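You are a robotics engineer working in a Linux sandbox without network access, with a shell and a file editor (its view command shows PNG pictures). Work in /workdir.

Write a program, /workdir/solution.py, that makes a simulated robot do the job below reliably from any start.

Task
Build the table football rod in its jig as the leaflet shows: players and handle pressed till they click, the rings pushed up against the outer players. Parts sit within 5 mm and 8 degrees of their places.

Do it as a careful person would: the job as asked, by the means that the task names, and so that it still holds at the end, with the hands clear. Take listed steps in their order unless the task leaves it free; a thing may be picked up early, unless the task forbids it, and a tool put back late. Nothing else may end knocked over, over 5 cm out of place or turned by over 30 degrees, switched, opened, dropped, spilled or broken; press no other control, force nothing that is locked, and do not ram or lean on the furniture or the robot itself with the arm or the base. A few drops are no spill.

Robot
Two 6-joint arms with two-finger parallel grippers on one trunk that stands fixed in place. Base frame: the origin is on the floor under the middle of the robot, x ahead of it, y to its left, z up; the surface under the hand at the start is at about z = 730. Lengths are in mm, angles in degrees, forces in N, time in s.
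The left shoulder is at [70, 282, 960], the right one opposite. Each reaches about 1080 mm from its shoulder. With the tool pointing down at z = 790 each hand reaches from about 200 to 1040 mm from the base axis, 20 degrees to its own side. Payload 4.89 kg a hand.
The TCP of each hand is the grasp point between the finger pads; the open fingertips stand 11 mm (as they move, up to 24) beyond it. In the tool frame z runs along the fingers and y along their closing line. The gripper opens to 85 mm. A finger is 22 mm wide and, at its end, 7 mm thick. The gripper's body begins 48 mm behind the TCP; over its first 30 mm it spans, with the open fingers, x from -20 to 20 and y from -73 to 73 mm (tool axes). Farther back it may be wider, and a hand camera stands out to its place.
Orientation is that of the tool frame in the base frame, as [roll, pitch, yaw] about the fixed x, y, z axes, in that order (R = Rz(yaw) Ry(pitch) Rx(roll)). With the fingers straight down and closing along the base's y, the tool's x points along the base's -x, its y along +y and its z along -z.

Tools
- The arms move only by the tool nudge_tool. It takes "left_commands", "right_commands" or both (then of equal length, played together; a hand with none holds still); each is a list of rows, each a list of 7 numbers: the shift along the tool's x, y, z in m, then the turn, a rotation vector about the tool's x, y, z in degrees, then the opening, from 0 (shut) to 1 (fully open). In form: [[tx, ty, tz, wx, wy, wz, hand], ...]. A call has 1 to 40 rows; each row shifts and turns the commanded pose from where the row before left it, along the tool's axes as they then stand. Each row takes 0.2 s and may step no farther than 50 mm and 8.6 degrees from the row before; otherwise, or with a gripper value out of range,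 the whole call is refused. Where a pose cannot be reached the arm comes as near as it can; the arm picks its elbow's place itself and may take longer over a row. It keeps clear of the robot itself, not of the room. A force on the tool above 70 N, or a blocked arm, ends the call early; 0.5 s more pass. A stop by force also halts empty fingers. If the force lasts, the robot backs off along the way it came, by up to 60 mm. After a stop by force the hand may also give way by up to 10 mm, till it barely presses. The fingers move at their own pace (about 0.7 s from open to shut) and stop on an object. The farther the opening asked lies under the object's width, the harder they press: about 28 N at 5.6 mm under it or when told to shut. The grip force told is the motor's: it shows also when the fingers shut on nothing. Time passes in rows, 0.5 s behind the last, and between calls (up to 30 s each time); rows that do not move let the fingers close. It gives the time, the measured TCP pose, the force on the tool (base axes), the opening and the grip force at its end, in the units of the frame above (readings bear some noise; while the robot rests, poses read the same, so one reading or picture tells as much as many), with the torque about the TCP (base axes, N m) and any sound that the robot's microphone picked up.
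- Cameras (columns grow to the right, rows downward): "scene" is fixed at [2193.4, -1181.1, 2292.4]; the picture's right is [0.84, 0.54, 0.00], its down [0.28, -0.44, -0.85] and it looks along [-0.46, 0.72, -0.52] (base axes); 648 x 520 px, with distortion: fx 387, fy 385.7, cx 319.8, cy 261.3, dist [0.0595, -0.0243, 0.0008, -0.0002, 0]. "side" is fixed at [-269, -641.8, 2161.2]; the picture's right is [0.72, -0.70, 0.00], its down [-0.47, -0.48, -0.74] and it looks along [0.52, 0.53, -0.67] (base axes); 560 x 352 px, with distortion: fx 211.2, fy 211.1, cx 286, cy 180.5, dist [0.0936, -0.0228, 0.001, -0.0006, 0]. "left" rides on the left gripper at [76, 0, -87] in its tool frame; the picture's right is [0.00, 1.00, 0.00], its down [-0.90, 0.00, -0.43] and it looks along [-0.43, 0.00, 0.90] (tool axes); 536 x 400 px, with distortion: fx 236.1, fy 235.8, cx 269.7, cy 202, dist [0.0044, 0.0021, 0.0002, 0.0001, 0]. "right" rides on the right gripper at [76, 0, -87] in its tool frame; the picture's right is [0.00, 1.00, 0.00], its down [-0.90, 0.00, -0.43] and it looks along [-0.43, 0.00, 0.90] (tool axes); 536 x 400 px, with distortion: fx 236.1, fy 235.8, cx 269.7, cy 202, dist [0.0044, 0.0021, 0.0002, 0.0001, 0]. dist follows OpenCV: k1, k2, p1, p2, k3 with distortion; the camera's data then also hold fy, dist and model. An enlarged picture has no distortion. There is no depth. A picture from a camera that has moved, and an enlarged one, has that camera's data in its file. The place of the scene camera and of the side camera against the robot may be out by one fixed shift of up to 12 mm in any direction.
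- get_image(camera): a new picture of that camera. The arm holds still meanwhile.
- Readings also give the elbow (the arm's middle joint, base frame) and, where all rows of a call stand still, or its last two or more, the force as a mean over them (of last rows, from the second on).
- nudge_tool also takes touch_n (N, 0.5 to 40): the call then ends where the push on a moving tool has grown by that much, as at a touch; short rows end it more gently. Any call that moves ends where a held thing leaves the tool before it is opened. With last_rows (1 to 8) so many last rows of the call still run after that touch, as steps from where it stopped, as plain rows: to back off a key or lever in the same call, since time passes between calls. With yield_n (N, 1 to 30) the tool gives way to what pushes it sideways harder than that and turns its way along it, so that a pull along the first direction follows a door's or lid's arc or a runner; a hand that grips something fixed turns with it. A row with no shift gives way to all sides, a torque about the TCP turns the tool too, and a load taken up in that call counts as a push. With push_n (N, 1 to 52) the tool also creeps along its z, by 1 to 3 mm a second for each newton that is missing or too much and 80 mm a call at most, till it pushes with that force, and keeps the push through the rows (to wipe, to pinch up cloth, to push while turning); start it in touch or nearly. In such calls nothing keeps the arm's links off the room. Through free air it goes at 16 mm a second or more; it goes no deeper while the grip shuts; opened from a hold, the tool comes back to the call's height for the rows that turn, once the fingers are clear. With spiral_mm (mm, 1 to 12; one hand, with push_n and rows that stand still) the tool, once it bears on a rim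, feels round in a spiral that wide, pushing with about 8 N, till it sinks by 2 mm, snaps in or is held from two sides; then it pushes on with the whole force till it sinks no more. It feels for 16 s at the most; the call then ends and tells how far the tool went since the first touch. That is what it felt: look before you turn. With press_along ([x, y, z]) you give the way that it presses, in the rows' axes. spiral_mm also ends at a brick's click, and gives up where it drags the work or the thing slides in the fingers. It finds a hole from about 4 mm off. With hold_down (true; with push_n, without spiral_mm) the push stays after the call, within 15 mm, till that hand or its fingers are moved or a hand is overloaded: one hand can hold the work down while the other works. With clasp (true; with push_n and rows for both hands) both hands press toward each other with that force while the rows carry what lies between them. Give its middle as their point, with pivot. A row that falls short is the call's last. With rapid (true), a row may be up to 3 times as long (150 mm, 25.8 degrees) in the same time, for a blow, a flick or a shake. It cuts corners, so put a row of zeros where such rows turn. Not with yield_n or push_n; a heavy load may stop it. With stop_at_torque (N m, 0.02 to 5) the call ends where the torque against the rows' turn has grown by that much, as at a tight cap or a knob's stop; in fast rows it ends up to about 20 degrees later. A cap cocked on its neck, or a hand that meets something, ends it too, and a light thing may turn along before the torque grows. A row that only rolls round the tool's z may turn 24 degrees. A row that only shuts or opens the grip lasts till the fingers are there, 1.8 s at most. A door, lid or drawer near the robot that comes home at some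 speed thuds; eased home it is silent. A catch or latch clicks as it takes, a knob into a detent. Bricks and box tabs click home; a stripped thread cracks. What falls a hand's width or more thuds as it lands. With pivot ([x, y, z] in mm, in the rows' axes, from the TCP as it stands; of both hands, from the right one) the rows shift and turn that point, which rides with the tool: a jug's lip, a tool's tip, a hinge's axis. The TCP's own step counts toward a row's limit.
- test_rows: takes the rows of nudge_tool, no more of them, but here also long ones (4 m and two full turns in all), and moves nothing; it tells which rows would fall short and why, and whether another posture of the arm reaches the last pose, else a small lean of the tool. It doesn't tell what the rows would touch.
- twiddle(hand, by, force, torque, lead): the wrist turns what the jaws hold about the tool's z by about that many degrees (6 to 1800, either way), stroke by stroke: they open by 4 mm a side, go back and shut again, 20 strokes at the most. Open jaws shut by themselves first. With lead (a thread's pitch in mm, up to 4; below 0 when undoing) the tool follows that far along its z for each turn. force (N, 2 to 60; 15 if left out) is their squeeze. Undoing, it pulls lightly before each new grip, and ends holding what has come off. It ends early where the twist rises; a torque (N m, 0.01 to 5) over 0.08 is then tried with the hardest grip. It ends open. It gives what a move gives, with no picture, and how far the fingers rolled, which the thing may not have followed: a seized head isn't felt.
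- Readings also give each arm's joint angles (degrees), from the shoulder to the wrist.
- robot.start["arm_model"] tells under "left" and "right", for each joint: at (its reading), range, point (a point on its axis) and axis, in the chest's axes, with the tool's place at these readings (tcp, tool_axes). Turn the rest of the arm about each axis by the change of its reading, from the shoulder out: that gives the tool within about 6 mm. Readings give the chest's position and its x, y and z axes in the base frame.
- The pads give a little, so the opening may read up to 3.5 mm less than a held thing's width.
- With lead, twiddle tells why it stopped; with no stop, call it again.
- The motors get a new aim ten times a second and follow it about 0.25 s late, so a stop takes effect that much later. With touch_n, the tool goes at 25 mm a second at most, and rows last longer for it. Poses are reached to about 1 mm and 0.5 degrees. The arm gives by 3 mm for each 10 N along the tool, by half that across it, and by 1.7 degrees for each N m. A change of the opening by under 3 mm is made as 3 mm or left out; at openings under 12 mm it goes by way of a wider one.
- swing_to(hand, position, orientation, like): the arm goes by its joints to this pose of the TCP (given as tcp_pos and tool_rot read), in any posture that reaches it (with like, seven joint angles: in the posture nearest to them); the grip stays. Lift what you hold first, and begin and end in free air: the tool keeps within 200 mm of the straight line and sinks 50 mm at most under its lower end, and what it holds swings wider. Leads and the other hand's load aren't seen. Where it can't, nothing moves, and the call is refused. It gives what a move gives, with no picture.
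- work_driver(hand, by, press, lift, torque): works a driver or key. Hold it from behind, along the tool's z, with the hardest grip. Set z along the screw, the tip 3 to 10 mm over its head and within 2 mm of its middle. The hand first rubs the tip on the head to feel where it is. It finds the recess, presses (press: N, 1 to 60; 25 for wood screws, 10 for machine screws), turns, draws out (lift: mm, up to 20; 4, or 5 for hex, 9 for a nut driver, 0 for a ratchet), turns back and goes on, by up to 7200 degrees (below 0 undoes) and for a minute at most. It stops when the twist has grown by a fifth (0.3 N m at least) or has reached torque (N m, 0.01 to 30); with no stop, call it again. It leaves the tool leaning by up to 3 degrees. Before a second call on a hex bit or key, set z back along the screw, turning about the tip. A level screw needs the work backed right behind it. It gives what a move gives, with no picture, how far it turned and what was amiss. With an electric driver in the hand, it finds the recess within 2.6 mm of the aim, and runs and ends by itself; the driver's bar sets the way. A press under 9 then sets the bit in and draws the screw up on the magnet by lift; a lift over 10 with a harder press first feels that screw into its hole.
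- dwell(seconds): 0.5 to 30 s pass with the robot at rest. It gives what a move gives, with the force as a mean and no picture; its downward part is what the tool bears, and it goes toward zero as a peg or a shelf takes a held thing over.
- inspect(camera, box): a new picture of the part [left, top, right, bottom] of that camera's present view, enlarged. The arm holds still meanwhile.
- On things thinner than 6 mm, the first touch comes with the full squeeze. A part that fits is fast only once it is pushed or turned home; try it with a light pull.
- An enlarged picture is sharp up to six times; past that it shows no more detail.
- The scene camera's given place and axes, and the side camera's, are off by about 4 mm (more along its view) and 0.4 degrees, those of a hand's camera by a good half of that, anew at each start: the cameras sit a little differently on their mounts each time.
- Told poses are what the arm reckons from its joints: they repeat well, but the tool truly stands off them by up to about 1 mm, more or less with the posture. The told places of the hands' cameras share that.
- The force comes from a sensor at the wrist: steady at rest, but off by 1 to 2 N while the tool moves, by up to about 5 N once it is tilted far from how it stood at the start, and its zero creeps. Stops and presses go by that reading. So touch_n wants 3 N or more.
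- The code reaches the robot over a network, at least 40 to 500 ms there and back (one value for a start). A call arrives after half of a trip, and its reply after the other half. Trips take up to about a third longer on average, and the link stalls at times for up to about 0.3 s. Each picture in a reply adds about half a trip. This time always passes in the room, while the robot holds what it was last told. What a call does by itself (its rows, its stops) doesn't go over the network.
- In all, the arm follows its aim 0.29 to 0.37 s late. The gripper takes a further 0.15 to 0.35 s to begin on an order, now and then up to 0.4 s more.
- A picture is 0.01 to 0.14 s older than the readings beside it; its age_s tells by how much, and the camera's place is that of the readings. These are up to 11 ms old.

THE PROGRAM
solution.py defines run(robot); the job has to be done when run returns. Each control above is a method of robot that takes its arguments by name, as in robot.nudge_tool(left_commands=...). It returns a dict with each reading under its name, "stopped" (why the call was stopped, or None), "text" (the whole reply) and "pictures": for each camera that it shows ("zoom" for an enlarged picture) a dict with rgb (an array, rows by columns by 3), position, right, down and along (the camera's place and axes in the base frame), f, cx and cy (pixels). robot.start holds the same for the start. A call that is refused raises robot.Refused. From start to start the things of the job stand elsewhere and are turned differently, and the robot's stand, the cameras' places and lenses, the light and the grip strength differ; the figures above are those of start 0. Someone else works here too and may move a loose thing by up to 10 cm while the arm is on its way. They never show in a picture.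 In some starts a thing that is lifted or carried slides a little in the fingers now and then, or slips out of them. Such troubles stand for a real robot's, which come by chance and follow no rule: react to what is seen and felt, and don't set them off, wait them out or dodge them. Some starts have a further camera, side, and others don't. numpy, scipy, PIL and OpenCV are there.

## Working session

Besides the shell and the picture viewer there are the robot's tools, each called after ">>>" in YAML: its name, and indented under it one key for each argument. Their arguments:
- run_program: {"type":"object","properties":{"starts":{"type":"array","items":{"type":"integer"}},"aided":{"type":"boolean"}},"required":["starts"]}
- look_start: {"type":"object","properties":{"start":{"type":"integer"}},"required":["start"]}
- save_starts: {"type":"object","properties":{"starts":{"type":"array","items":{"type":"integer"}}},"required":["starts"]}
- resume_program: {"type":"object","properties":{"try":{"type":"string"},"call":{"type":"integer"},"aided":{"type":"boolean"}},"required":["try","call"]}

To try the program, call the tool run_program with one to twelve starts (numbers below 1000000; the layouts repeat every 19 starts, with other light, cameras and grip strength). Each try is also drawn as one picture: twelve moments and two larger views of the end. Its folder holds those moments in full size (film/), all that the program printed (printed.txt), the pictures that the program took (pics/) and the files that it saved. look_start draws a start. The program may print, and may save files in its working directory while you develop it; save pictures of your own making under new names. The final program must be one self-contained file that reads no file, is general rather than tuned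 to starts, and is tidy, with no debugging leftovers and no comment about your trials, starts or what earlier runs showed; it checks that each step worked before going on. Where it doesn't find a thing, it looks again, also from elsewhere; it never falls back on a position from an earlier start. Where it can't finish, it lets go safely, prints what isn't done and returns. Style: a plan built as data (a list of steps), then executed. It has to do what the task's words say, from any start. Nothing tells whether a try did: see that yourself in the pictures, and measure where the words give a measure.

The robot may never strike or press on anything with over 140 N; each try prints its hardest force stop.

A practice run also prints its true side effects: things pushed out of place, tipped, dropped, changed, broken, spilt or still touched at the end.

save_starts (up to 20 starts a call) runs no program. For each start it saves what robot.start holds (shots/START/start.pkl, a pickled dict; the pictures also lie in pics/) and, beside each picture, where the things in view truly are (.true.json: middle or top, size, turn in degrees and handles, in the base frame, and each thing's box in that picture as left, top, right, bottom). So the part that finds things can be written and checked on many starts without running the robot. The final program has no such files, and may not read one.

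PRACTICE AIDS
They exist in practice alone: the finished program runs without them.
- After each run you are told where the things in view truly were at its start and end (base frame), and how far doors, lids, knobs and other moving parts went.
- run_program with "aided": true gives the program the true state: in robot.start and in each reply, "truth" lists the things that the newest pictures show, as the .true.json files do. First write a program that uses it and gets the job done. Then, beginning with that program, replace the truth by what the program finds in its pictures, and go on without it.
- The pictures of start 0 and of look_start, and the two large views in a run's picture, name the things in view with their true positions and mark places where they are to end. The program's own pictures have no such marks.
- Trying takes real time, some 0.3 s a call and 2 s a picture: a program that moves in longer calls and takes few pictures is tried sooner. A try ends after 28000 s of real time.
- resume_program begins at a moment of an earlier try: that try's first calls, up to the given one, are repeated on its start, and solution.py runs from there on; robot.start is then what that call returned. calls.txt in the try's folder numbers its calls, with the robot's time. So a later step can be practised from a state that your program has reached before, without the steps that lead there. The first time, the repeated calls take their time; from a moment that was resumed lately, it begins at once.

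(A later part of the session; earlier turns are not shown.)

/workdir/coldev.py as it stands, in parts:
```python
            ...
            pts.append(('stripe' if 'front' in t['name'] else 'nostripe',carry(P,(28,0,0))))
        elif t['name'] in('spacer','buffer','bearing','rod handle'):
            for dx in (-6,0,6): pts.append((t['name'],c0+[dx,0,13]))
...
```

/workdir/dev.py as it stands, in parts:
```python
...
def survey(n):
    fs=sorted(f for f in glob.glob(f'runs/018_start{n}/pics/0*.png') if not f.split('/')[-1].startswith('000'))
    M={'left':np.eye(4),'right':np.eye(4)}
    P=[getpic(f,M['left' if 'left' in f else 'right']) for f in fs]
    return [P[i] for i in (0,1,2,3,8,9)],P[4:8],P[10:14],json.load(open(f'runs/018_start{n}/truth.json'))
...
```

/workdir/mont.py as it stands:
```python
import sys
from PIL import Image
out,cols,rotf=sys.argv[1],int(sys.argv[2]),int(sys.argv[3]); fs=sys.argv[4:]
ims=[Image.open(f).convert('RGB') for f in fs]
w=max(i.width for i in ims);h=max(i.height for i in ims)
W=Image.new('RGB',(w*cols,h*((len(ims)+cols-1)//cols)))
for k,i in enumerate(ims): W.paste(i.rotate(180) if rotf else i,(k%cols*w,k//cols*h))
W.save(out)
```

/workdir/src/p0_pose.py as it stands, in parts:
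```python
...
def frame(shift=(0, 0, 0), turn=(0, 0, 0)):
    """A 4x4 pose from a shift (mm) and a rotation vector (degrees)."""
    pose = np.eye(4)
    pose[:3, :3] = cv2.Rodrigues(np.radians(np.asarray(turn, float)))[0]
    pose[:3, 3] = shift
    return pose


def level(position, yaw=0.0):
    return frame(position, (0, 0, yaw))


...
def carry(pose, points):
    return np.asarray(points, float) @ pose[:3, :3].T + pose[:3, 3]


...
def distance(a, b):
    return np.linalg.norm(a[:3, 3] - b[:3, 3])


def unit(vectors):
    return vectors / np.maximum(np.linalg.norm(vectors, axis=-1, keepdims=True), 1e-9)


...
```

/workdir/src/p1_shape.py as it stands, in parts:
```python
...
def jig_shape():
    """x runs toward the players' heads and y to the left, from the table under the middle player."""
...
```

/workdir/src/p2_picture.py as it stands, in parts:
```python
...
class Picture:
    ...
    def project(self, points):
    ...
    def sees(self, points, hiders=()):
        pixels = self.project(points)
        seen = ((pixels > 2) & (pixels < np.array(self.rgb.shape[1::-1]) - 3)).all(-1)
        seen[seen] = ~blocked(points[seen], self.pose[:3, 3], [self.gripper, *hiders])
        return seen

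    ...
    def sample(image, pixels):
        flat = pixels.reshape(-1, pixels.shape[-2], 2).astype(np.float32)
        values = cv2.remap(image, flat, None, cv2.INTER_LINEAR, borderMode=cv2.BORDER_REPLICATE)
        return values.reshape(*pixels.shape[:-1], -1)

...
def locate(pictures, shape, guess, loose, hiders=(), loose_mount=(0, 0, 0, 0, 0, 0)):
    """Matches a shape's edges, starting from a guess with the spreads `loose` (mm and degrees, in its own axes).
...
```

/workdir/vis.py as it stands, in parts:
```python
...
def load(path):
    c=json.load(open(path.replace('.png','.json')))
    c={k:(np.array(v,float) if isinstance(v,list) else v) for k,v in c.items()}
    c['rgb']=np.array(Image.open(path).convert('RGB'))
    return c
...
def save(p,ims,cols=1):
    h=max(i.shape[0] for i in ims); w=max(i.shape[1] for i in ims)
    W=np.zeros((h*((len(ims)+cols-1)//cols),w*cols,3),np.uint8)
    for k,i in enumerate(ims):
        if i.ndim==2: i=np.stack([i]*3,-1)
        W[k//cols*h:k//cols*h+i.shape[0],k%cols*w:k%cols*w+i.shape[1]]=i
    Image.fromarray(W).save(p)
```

```bash
cd /workdir && python3 mont.py /tmp/a.png 3 1 runs/013_start1/pics/{006,025,044,073,088,109,133,152,170}_zoom.png && python3 mont.py /tmp/b.png 3 1 runs/014_start1/pics/{019,043,064,081,106,136}_zoom.png; python3 -c "
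from PIL import Image
for f in ('/tmp/a.png','/tmp/b.png'):
    i=Image.open(f); print(i.size); i.thumbnail((1600,1600)); i.save(f)"
```

```text
(1608, 1188)
(1608, 792)
```

View /tmp/a.png

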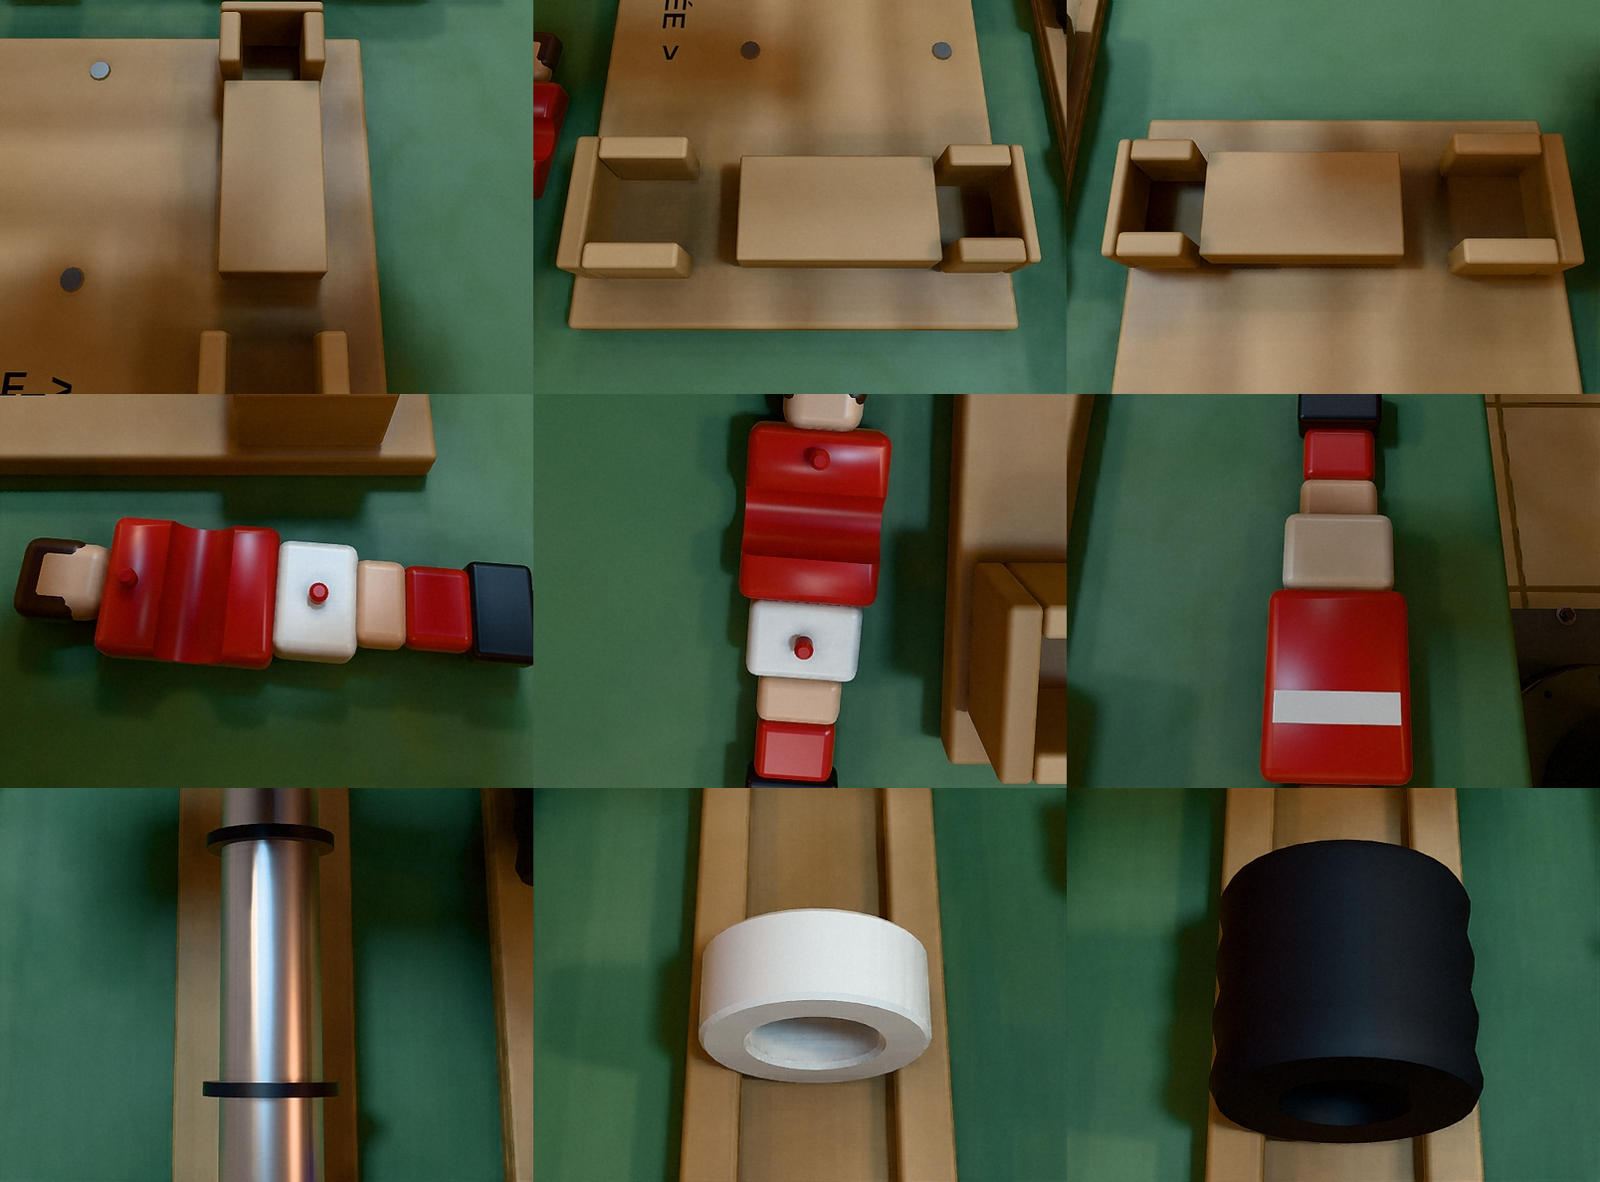

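View /tmp/b.png

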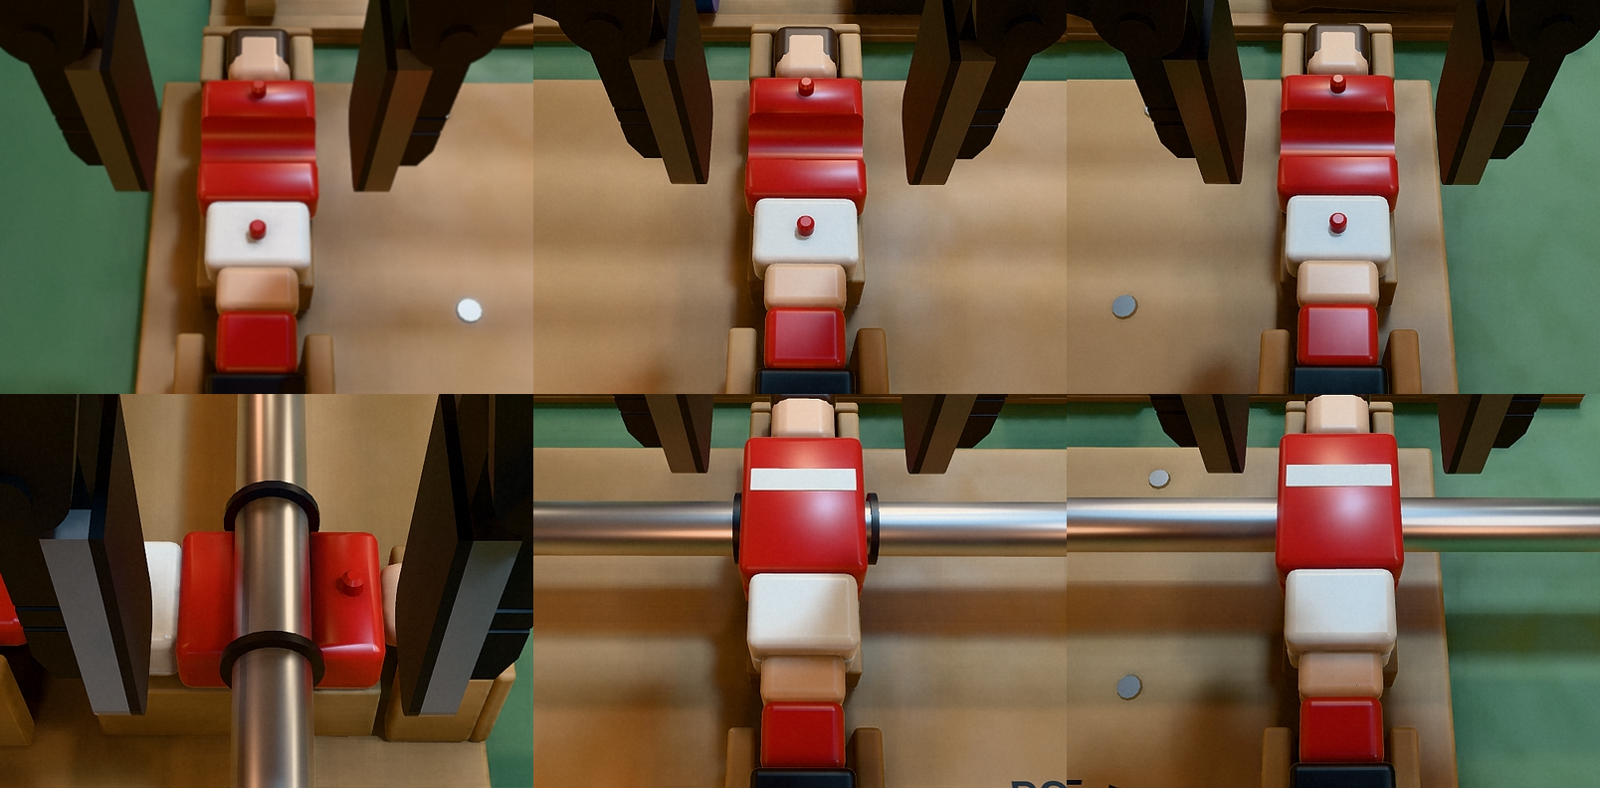

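```bash
cd /workdir && python3 lay.py 2>&1 | cut -c1-100 | head -19; cat > /tmp/under.py <<'E'
import json,glob,numpy as np
for n in range(19):
    T={}
    for f in glob.glob(f'shots/{n}/pics/*.true.json'):
        for t in json.load(open(f))['things']: T[(t['name'],tuple(t['centre']))]=t
    T=list(T.values())
    rod=[t for t in T if t['name']=='football rod'][0]['centre']; J=np.array([rod[0]-176.3,rod[1]+40])
    print(n,J.round(),' '.join('%s(%d,%d,%d)'%(t['name'][7],*(np.array(t['centre'][:2])-J),t['yaw']) for t in T if 'shell' in t['name']))
E
python3 /tmp/under.py
```

```text
0 no leaflet in truth [781.0, -80.0, 758.0]
1 rod [631.0, -80.0] leaf [770.0, -185.0] -92.0 minx-rx 35 d(rod) 46 shell d [113, 328] chest [0.0, 
2 rod [681.0, -30.0] leaf [879.0, 87.0] -88.0 minx-rx 94 d(rod) 105 shell d [179, 349] chest [0.2, 0
3 rod [731.0, -30.0] leaf [916.0, -131.0] -97.0 minx-rx 64 d(rod) 99 shell d [292, 318] chest [-0.0,
4 rod [781.0, -80.0] leaf [992.0, -74.0] -91.0 minx-rx 111 d(rod) 114 shell d [367, 414] chest [0.1,
5 no leaflet in truth [781.0, -130.0, 758.0]
6 rod [581.0, -130.0] leaf [784.0, -111.0] -93.0 minx-rx 96 d(rod) 105 shell d [229, 270] chest [-0.
7 rod [631.0, -30.0] leaf [804.0, 67.0] -80.0 minx-rx 41 d(rod) 91 shell d [180, 271] chest [-0.1, -
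8 rod [731.0, -130.0] leaf [909.0, -130.0] -82.0 minx-rx 53 d(rod) 80 shell d [308, 323] chest [-0.0
9 rod [631.0, -30.0] leaf [808.0, -73.0] -92.0 minx-rx 73 d(rod) 82 shell d [241, 264] chest [-0.1, 
10 rod [781.0, -130.0] leaf [959.0, -43.0] -90.0 minx-rx 82 d(rod) 82 shell d [180, 312] chest [-0.0
11 rod [681.0, -30.0] leaf [826.0, -106.0] -93.0 minx-rx 38 d(rod) 52 shell d [265, 310] chest [0.0,
12 rod [731.0, -80.0] leaf [896.0, -113.0] -84.0 minx-rx 47 d(rod) 64 shell d [225, 285] chest [-0.1
13 rod [681.0, -80.0] leaf [857.0, -44.0] -82.0 minx-rx 51 d(rod) 83 shell d [248, 315] chest [-0.0,
14 rod [681.0, -80.0] leaf [838.0, 29.0] -82.0 minx-rx 32 d(rod) 74 shell d [158, 341] chest [0.0, -
15 rod [631.0, -130.0] leaf [799.0, -142.0] -87.0 minx-rx 61 d(rod) 71 shell d [204, 341] chest [0.1
16 rod [681.0, -30.0] leaf [814.0, -95.0] -92.0 minx-rx 29 d(rod) 39 shell d [290, 311] chest [-0.0,
17 no leaflet in truth [781.0, -80.0, 758.0]
18 rod [681.0, -30.0] leaf [869.0, -17.0] -90.0 minx-rx 92 d(rod) 92 shell d [289, 291] chest [0.0, 
0 [605. -40.] b(-84,393,-62) b(12,-338,-135) b(-105,-316,172) f(53,360,35) f(-136,39,134) f(-56,-525,-18)
1 [455. -40.] b(-59,358,-118) b(-110,-180,-4) b(103,-387,103) f(-129,173,11) f(-147,-35,-1) f(-131,-425,11)
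2 [505.  10.] b(120,382,-97) b(-136,-42,-180) b(17,-361,146) f(-121,177,148) f(-79,281,88) f(71,-508,107)
3 [555.  10.] b(154,373,150) b(-77,-312,-173) b(-108,-108,-174) f(-129,59,19) f(-110,327,147) f(-11,-487,-62)
4 [605. -40.] b(-98,393,-69) b(-139,-145,160) b(-60,-360,-169) f(-142,185,150) f(-126,8,-171) f(-20,-520,-125)
5 [605. -90.] b(-82,322,36) b(-139,-257,140) b(69,-355,-119) f(58,336,-24) f(-143,156,16) f(-14,-492,-75)
6 [405. -90.] b(-102,240,177) b(10,-294,107) b(-131,-218,-136) f(2,344,-60) f(73,256,-98) f(-105,-421,-131)
7 [455.  10.] b(-19,379,-49) b(-126,-188,-159) b(-62,-478,38) f(105,388,31) f(-112,103,2) f(-19,-316,103)
8 [555. -90.] b(-71,273,-98) b(-157,-120,136) b(-17,-495,-70) f(17,379,39) f(-128,152,-1) f(-59,-349,130)
9 [455.  10.] b(45,278,82) b(-123,-243,35) b(-98,-420,11) f(-46,390,55) f(-125,190,157) f(18,-359,67)
10 [605. -90.] b(92,329,169) b(7,-349,-32) b(-122,-253,155) f(-77,312,119) f(-120,-11,-12) f(-44,-548,80)
11 [505.  10.] b(-47,400,-100) b(-138,-113,-17) b(-48,-486,46) f(-136,217,-161) f(-148,42,-8) f(-51,-333,-121)
12 [555. -40.] b(-86,304,-123) b(-120,-35,-169) b(-16,-322,45) f(105,318,84) f(-132,107,-125) f(-40,-468,-110)
13 [505. -40.] b(-124,230,-150) b(-120,-128,9) b(57,-443,4) f(38,351,44) f(-125,47,23) f(-25,-315,63)
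14 [505. -40.] b(-142,288,-167) b(-135,-237,-15) b(54,-420,-154) f(60,319,115) f(-116,-1,7) f(-105,-394,-24)
15 [455. -90.] b(-96,419,-154) b(-119,-160,9) b(-104,-305,-93) f(-133,50,-46) f(-84,267,81) f(77,-361,-89)
16 [505.  10.] b(-65,395,-140) b(-121,-176,33) b(-84,-332,63) f(-63,288,91) f(-133,74,52) f(-21,-525,-37)
17 [605. -40.] b(-61,312,-101) b(-62,-264,79) b(17,-415,-13) f(109,319,-17) f(-128,192,164) f(-90,-425,49)
18 [505.  10.] b(-134,318,141) b(-156,-128,53) b(33,-406,177) f(8,315,60) f(-139,95,-4) f(-186,-334,-13)
```

```bash
cd /workdir && cat > src/p3_sight.py <<'E'
# ------------------------------------------------------------------ spotting things by their colours

def ramp(value, low, high):
    return np.clip((value - low) / (high - low), 0, 1)


def colour_shares(rgb):
    """How much each pixel looks like each material, judged against the green of the table so that light cancels."""
    red, green, blue = np.moveaxis(np.log(cv2.GaussianBlur(rgb, (0, 0), 0.7) + 8), -1, 0)
    table = (green - red > 0.15) & (green - blue > 0.03) & (green > np.log(45))
    a, b, light = (value - (np.median(value[table]) if table.sum() > 500 else usual)
                   for value, usual in ((red - green, -0.35), (blue - green, -0.22), (green, np.log(135))))
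    hue, shade = a + 0.33 * b, light - 1.1 * b    # both stay the same in a shadow
    shares = {"green": ramp(hue, 0.32, 0.18) * ramp(b, 0.3, 0.15),
              "red": ramp(hue, 0.75, 1.15) * ramp(light + a, -0.6, -0.2),
              "white": ramp(light + b, -0.6, 0.9) * ramp(hue, 0.1, 0.25) * ramp(hue, 1.2, 0.7),
              "black": ramp(light + np.maximum(np.maximum(a - 0.45, b - 0.25), 0), -0.25, -0.65) * ramp(shade, -0.5, -0.9),
              "blue": ramp(b - a, 0.35, 0.65),
              "wood": ramp(hue, 0.2, 0.35) * ramp(hue, 1.1, 0.85) * ramp(shade, -0.5, -0.1),
              "brown": ramp(hue, 0.35, 0.5) * ramp(hue, 1.2, 0.95) * ramp(shade, 0.15, -0.2) * ramp(shade, -1.3, -0.9)}
    shares["ground"] = np.maximum(shares["green"], shares["wood"] * ramp(b, 0.2, 0.05))
    return {name: share.astype(np.float32) for name, share in shares.items()}


class TopView:
    """The colour shares on a level plane, each spot from the picture that looks at it most steeply."""

    CORNER, SIZE, CELL = np.array([100.0, -860.0]), (520, 800), 2.0

    def __init__(self, pictures, height):
        self.height, self.shares, best = height, {}, np.full(self.SIZE, 0.6)
        spots = np.moveaxis(np.indices(self.SIZE), 0, -1) * self.CELL + self.CORNER
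        spots = np.dstack([spots, np.full(self.SIZE, height)])
        some = spots[2::4, 2::4]
        for picture in pictures:
            seen = picture.sees(some.reshape(-1, 3)).reshape(some.shape[:2])
            steepness = np.kron(seen * unit(picture.pose[:3, 3] - some)[..., 2], np.ones((4, 4)))
            better, pixels = steepness > best, picture.project(spots)
            best[better] = steepness[better]
            for name, share in colour_shares(picture.rgb).items():
                share = cv2.GaussianBlur(picture.sample(share, pixels)[..., 0], (0, 0), 0.8)
                self.shares.setdefault(name, np.full(self.SIZE, np.nan, np.float32))[better] = share[better]

    def mean(self, colour, cells, points, yaw):
        """The mean share at the points of a thing that stands turned by `yaw` at each of the cells; NaN if unseen."""
        shifts = np.rint(points @ level((0, 0, 0), yaw)[:2, :2].T / self.CELL).astype(int) @ (self.SIZE[1], 1)
        values = self.shares[colour].take((cells @ (self.SIZE[1], 1))[:, None] + shifts, mode="clip")
        count = np.isfinite(values).sum(1)
        return np.where(count >= 0.5 * len(points), np.nansum(values, 1) / np.maximum(count, 1), np.nan)

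    def spot(self, looks, yaws, least, apart):
        """Where the looks fit best, as (score, pose) pairs. A look is a colour, the points that have it, and groups
        of points that don't."""
        anchor = looks[0][1].mean(0)
        cells = np.argwhere(self.shares[looks[0][0]] > 0.3)
        cells = cells[(cells % max(1, int(np.sqrt(len(cells) / 5000))) == 0).all(1)]
        scores = np.zeros((len(cells), len(yaws)))
        for k, yaw in enumerate(yaws):
            for colour, inside, outsides in looks:
                there, *around = (self.mean(colour, cells, points - anchor, yaw) for points in (inside, *outsides))
                scores[:, k] += np.nan_to_num(there - np.fmax.reduce([np.zeros(len(cells)), *around])) / len(looks)
        found, best = [], scores.max(1)
        while len(cells) and best.max() > least:
            k = best.argmax()
            pose = level([*cells[k] * self.CELL + self.CORNER, self.height], yaws[scores[k].argmax()])
            found.append((best[k], pose @ frame([*-anchor, 0])))
            best[np.linalg.norm(cells - cells[k], axis=1) * self.CELL < apart] = 0
        return found


def patch(xs, ys, counts=(4, 4)):
    return np.array([(x, y) for x in np.linspace(*xs, counts[0]) for y in np.linspace(*ys, counts[1])])


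def border(x, y, count=6):
    return np.vstack([patch((-x, x), (-y, y), counts) for counts in ((2, count), (count, 2))])


def block(colour, xs, half, ends=True):
    """The look of a block of one colour with less of it at its sides, and beyond its ends."""
    inner = (xs[0] + 3, xs[1] - 3)
    count = int(np.clip((xs[1] - xs[0]) // 8, 3, 30))
    outsides = [patch(inner, (y, y), (count, 1)) for y in (-half - 8, half + 8)]
    outsides += [patch((x, x), (4 - half, half - 4), (1, 5)) for x in (xs[0] - 9, xs[1] + 9) if ends]
    return colour, patch(inner, (3 - half, half - 3), (count, 5)), outsides


E
cat > t2.py <<'E'
from dev import *
def shell_looks(front):
    stripe=patch((26,29),(-10,10),(2,5))
    return [block('red',(0,22),16.9,False),block('white',(-20,0),13.9),block('red',(-47.6,-31.8),9.9),block('black',(-64,-47.6),12),
       ('white',stripe,[patch((12,18),(-10,10),(2,5))]) if front else ('red',stripe,[]), ('red',patch((35,39),(-12,12),(2,5)),[patch((52,58),(-6,6),(2,3))])]
def ring_looks(c,r,l): return [block(c,(-l/2,l/2),r)]*2+[('ground',border(l/2+12,r+10),[])]
K={'player back shell':(shell_looks(False),range(0,360,6),13,.45),'player front shell':(shell_looks(True),range(0,360,6),13,.45),
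 'rod handle':(ring_looks('brown',16,100),range(0,180,6),21,.4),'bearing':(ring_looks('blue',18,20),range(0,180,15),21,.4),'spacer':(ring_looks('white',15,12),range(0,180,15),21,.4),'buffer':(ring_looks('black',17,28),range(0,180,15),21,.4)}
for n in map(int,sys.argv[1:]):
    S,R,L,T=survey(n); t=time.time()
    V={h:[TopView([p],TABLE+h) for p in S] for h in (13,21)}
    rod=[t for t in T if t['name']=='football rod'][0]['centre']; J=np.array([rod[0]-176.3,rod[1]+40])
    print('start',n,'%.1f'%(time.time()-t))
    for name,(looks,yaws,h,least) in K.items():
        found=sorted([f for v in V[h] for f in v.spot(looks,list(yaws),least,25)],key=lambda f:-f[0])
        keep=[]
        for s,P in found:
            if all(distance(P,Q)>25 for _,Q in keep): keep.append((s,P))
        out=[]
        for s,P in keep:
            d=[(np.linalg.norm(P[:2,3]-t['centre'][:2]),t) for t in T]; d,tt=min(d,key=lambda x:x[0])
            if 'shell' in tt['name'] and 'shell' not in name and d<70: continue
            out.append('%.2f+%.0f'%(s,d) if tt['name']==name and d<15 else '[%.2f %s]'%(s,'other' if d<15 else (P[:2,3]-J).round().astype(int).tolist()))
        print('  ',name[-11:],*out[:8])
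    print('%.1f'%(time.time()-t))
E
python3 t2.py 0 1 2 3
```

```text
start 0 3.6
    back shell 0.87+2 0.87+4 0.82+3 [0.72 other] [0.70 other] [0.69 other] [0.52 [44, -371]] [0.51 [-115, -359]]
   front shell 0.82+0 0.80+3 0.75+1 [0.71 other] [0.70 other] [0.65 other]
   rod handle [0.69 [265, -100]] [0.68 [-13, 174]] 0.65+3 [0.64 [-21, 212]] [0.63 [-425, 656]] [0.62 [-41, 164]] [0.62 [-13, -20]] [0.61 [117, 162]]
   bearing 0.96+2 [0.52 [-33, -820]] [0.49 [-83, -820]] [0.49 [97, -820]] [0.41 [83, 288]] [0.41 [-377, 154]]
   spacer [0.74 [267, -96]] [0.72 [263, -132]] [0.69 [-69, 152]] [0.67 [-69, 92]] [0.66 [267, 260]] 0.63+2 [0.63 [263, 188]] [0.63 [183, -16]]
   buffer 0.92+4 0.89+2 [0.66 other] [0.61 [-23, 730]] [0.60 [-85, 740]] [0.55 [-47, 672]] [0.55 [103, 730]] [0.54 [99, 664]]
19.4
start 1 3.8
    back shell 0.87+4 0.86+7 0.85+1 [0.78 other] [0.72 other] [0.71 other] [0.55 [55, -399]] [0.52 [-122, -138]]
   front shell 0.86+5 0.85+3 0.79+3 [0.71 other] [0.69 other] [0.68 other]
   rod handle [0.74 [113, -182]] [0.69 [105, 160]] 0.64+10 [0.61 [-247, 24]] [0.60 other] [0.60 [-23, 206]] [0.56 [-21, -184]] [0.56 [123, -132]]
   bearing 0.97+4 [0.67 [-275, -138]] [0.57 [-263, -34]] [0.54 [-251, 142]] [0.49 [-273, 112]] [0.41 [131, 22]]
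   spacer 0.76+4 [0.71 [385, -348]] 0.68+1 [0.64 [117, -280]] [0.64 [173, -316]] [0.61 [393, 164]] [0.58 [173, -276]] [0.58 [173, 168]]
   buffer 0.96+4 0.94+5 [0.67 [107, -164]] [0.64 [-271, -128]] [0.64 other] [0.63 [319, 738]] [0.62 [127, 612]] [0.57 [319, 696]]
20.4
start 2 2.6
    back shell 0.87+3 0.85+5 0.84+5 [0.71 other] [0.70 other] [0.70 other] [0.53 [-5, -397]] [0.50 [-136, -87]]
   front shell 0.83+3 0.79+4 0.79+1 [0.70 other] [0.68 other] [0.68 other]
   rod handle [0.66 [311, 62]] [0.62 [59, -2]] [0.61 [-45, -220]] [0.59 [-53, 26]] [0.59 [-45, -186]] 0.58+13 [0.58 [163, -108]] [0.58 [-41, 190]]
   bearing 0.88+5
   spacer [0.65 [359, -198]] [0.64 [35, -202]] [0.60 [33, 8]] [0.58 [-13, -198]] [0.58 [179, -314]] 0.57+8 0.57+4 [0.55 [-45, -194]]
   buffer 0.86+1 0.77+4 [0.68 [335, 390]] [0.67 [109, -164]] [0.64 [149, 672]] [0.62 [-321, -176]] [0.61 [-141, -114]] [0.59 other]
18.9
start 3 2.8
    back shell 0.87+3 0.85+2 0.82+3 [0.71 other] [0.71 other] [0.67 other] [0.53 [130, 332]] [0.52 [-106, -155]]
   front shell 0.81+3 0.80+5 0.75+4 [0.70 other] [0.68 other] [0.66 other]
   rod handle 0.66+3 [0.62 [-27, 162]] [0.62 [-27, -218]] [0.59 [317, -18]] [0.59 [317, -130]] [0.59 [-25, 202]] [0.57 [-13, 22]] [0.56 [169, -154]]
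   bearing 0.93+2 [0.46 [-337, 100]] [0.43 [265, -384]]
   spacer [0.71 [251, -338]] [0.62 [239, -316]] [0.61 [177, -314]] [0.57 [269, -356]] [0.57 [177, -286]] [0.57 [177, -260]] [0.56 [115, -282]] [0.56 [-39, -202]]
   buffer 0.97+11 0.90+4 [0.69 [-101, -178]] [0.65 [265, 704]] [0.62 other] [0.62 [-371, -180]] [0.61 [107, -172]] [0.61 [121, 664]]
18.6
```

```bash
cd /workdir && cat > t3.py <<'E'
from dev import *
ims=[]
for n in range(10):
    S,R,L,T=survey(n)
    rod=[t for t in T if t['name']=='football rod'][0]['centre']; J=np.array([rod[0]-176.3,rod[1]+40])
    p=S[2] if rod[0]>660 else S[3]
    p=max(S,key=lambda p:p.sees(np.array([[J[0]+117,J[1]+y,750.] for y in range(-280,220,20)])).sum())
    X,Y=np.meshgrid(np.arange(215,45,-1.),np.arange(280,-370,-1.),indexing='ij')
    px=p.project(np.dstack([X+J[0],Y+J[1],0*X+751]))
    sh=colour_shares(p.rgb)
    a=p.sample(p.rgb,px); b=np.dstack([p.sample(sh[k],px)[...,0] for k in ('brown','white','black')])*255
    ims+=[a.astype(np.uint8),b.astype(np.uint8)]
vis.save('/tmp/a.png',ims,2)
E
python3 t3.py
```

```text
(no output)
```

View /tmp/a.png

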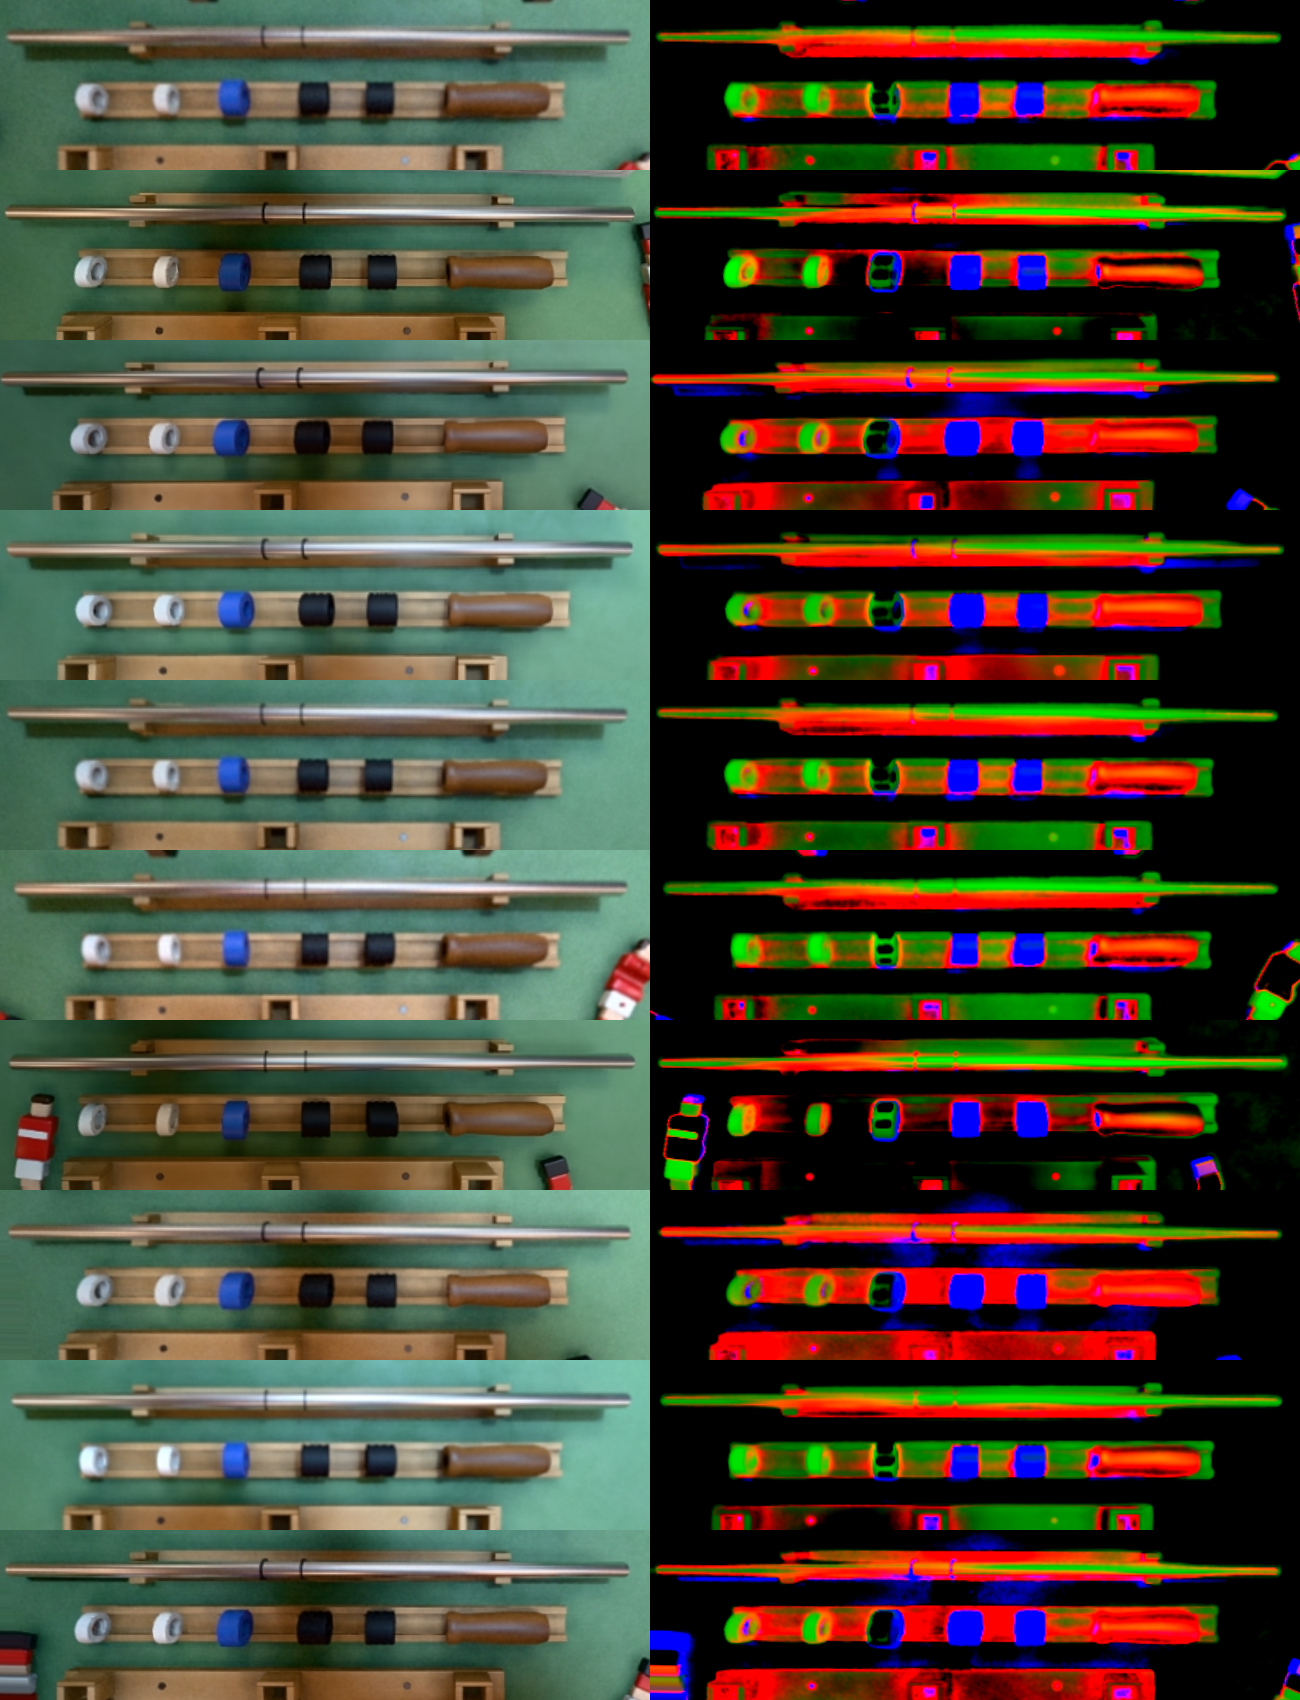

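```bash
cd /workdir && cat > t4.py <<'E'
from dev import *
import pickle
JIG=jig_shape(); D={}; CAL={}
for n in range(10):
    S,R,L,T=survey(n)
    rod=[t for t in T if t['name']=='football rod'][0]['centre']; J=level([rod[0]-176.3,rod[1]+40,730])
    for ps in (R,L):
        g,sup=locate(ps,JIG,J,(3,3,2,.1,.1,.5),loose_mount=(2,2,3,.3,.3,.3)); g,sup=locate(ps,JIG,g,(1,1,1,.1,.1,.3),loose_mount=(1,1,1,.2,.2,.2))
        CAL[n,ps is L]=(ps[0].mount.copy(),g)
    off=g[:3,3]-J[:3,3]
    pts={'wood':carry(g,[(x,y,12) for x in (-50,0,40) for y in (-150,-90,-50,50,90,150)]+[(10,y,31) for y in (-190,0,190)]),
         'chan':carry(g,[(117,y,4) for y in (15,80,150,-66,-140,-275)]),
         'wall':carry(g,[(x,y,40) for x in (-67.7,67.7) for y in (-190,0,190)])}
    for t in T:
        c=np.array(t['centre'])+off
        if t['name']=='spacer': pts.setdefault('spacer',[]).extend([c+(x,0,np.sqrt(225-x*x)) for x in (-8,0,8)])
        if t['name']=='rod handle': pts['handle']=[c+(x,y,np.sqrt(240-x*x)) for x in (-9,0,9) for y in (-35,-10,10,30)]
        if t['name']=='player front shell': pts.setdefault('shorts',[]).append(carry(level(c,t['yaw']+90),[(-10,0,7)])[0])
    for p in S+R+L:
        red, green, blue = np.moveaxis(np.log(cv2.GaussianBlur(p.rgb, (0, 0), 0.7) + 8), -1, 0)
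        table = (green - red > 0.15) & (green - blue > 0.03) & (green > np.log(45))
        im=np.dstack([v-np.median(v[table]) for v in (red-green,blue-green,green)])
        for k,q in pts.items():
            q=np.array(q); q=q[p.sees(q)&(unit(p.pose[:3,3]-q)[:,2]>.75)]
            if len(q): D.setdefault(k,[]).extend(p.sample(im,p.project(q)[None])[0])
pickle.dump(CAL,open('cal.pkl','wb')); pickle.dump(D,open('/tmp/D.pkl','wb'))
E
python3 t4.py; cat > /tmp/pl.py <<'E'
import pickle,numpy as np,cv2
D=pickle.load(open('/tmp/D.pkl','rb')); im=np.zeros((500,1500,3),np.uint8)
C={'wood':(0,200,255),'chan':(0,120,160),'wall':(0,255,0),'spacer':(255,255,255),'handle':(0,0,255),'shorts':(255,100,100)}
for k,v in D.items():
    for a,b,l in v:
        for i,(x,y) in enumerate(((b,a),(b,l),(a,l))):
            cv2.circle(im,(int(i*500+(300 if i<2 else 50)+x*250),int((450 if i==0 else 200)-y*(300 if i==0 else 200))),1,C[k],-1)
for i in range(3):
    x=i*500+(300 if i<2 else 50); y=450 if i==0 else 200
    cv2.line(im,(x,0),(x,500),(90,90,90)); cv2.line(im,(i*500,y),(i*500+480,y),(90,90,90))
cv2.imwrite('/tmp/a.png',im)
E
python3 /tmp/pl.py
```

```text
(no output)
```

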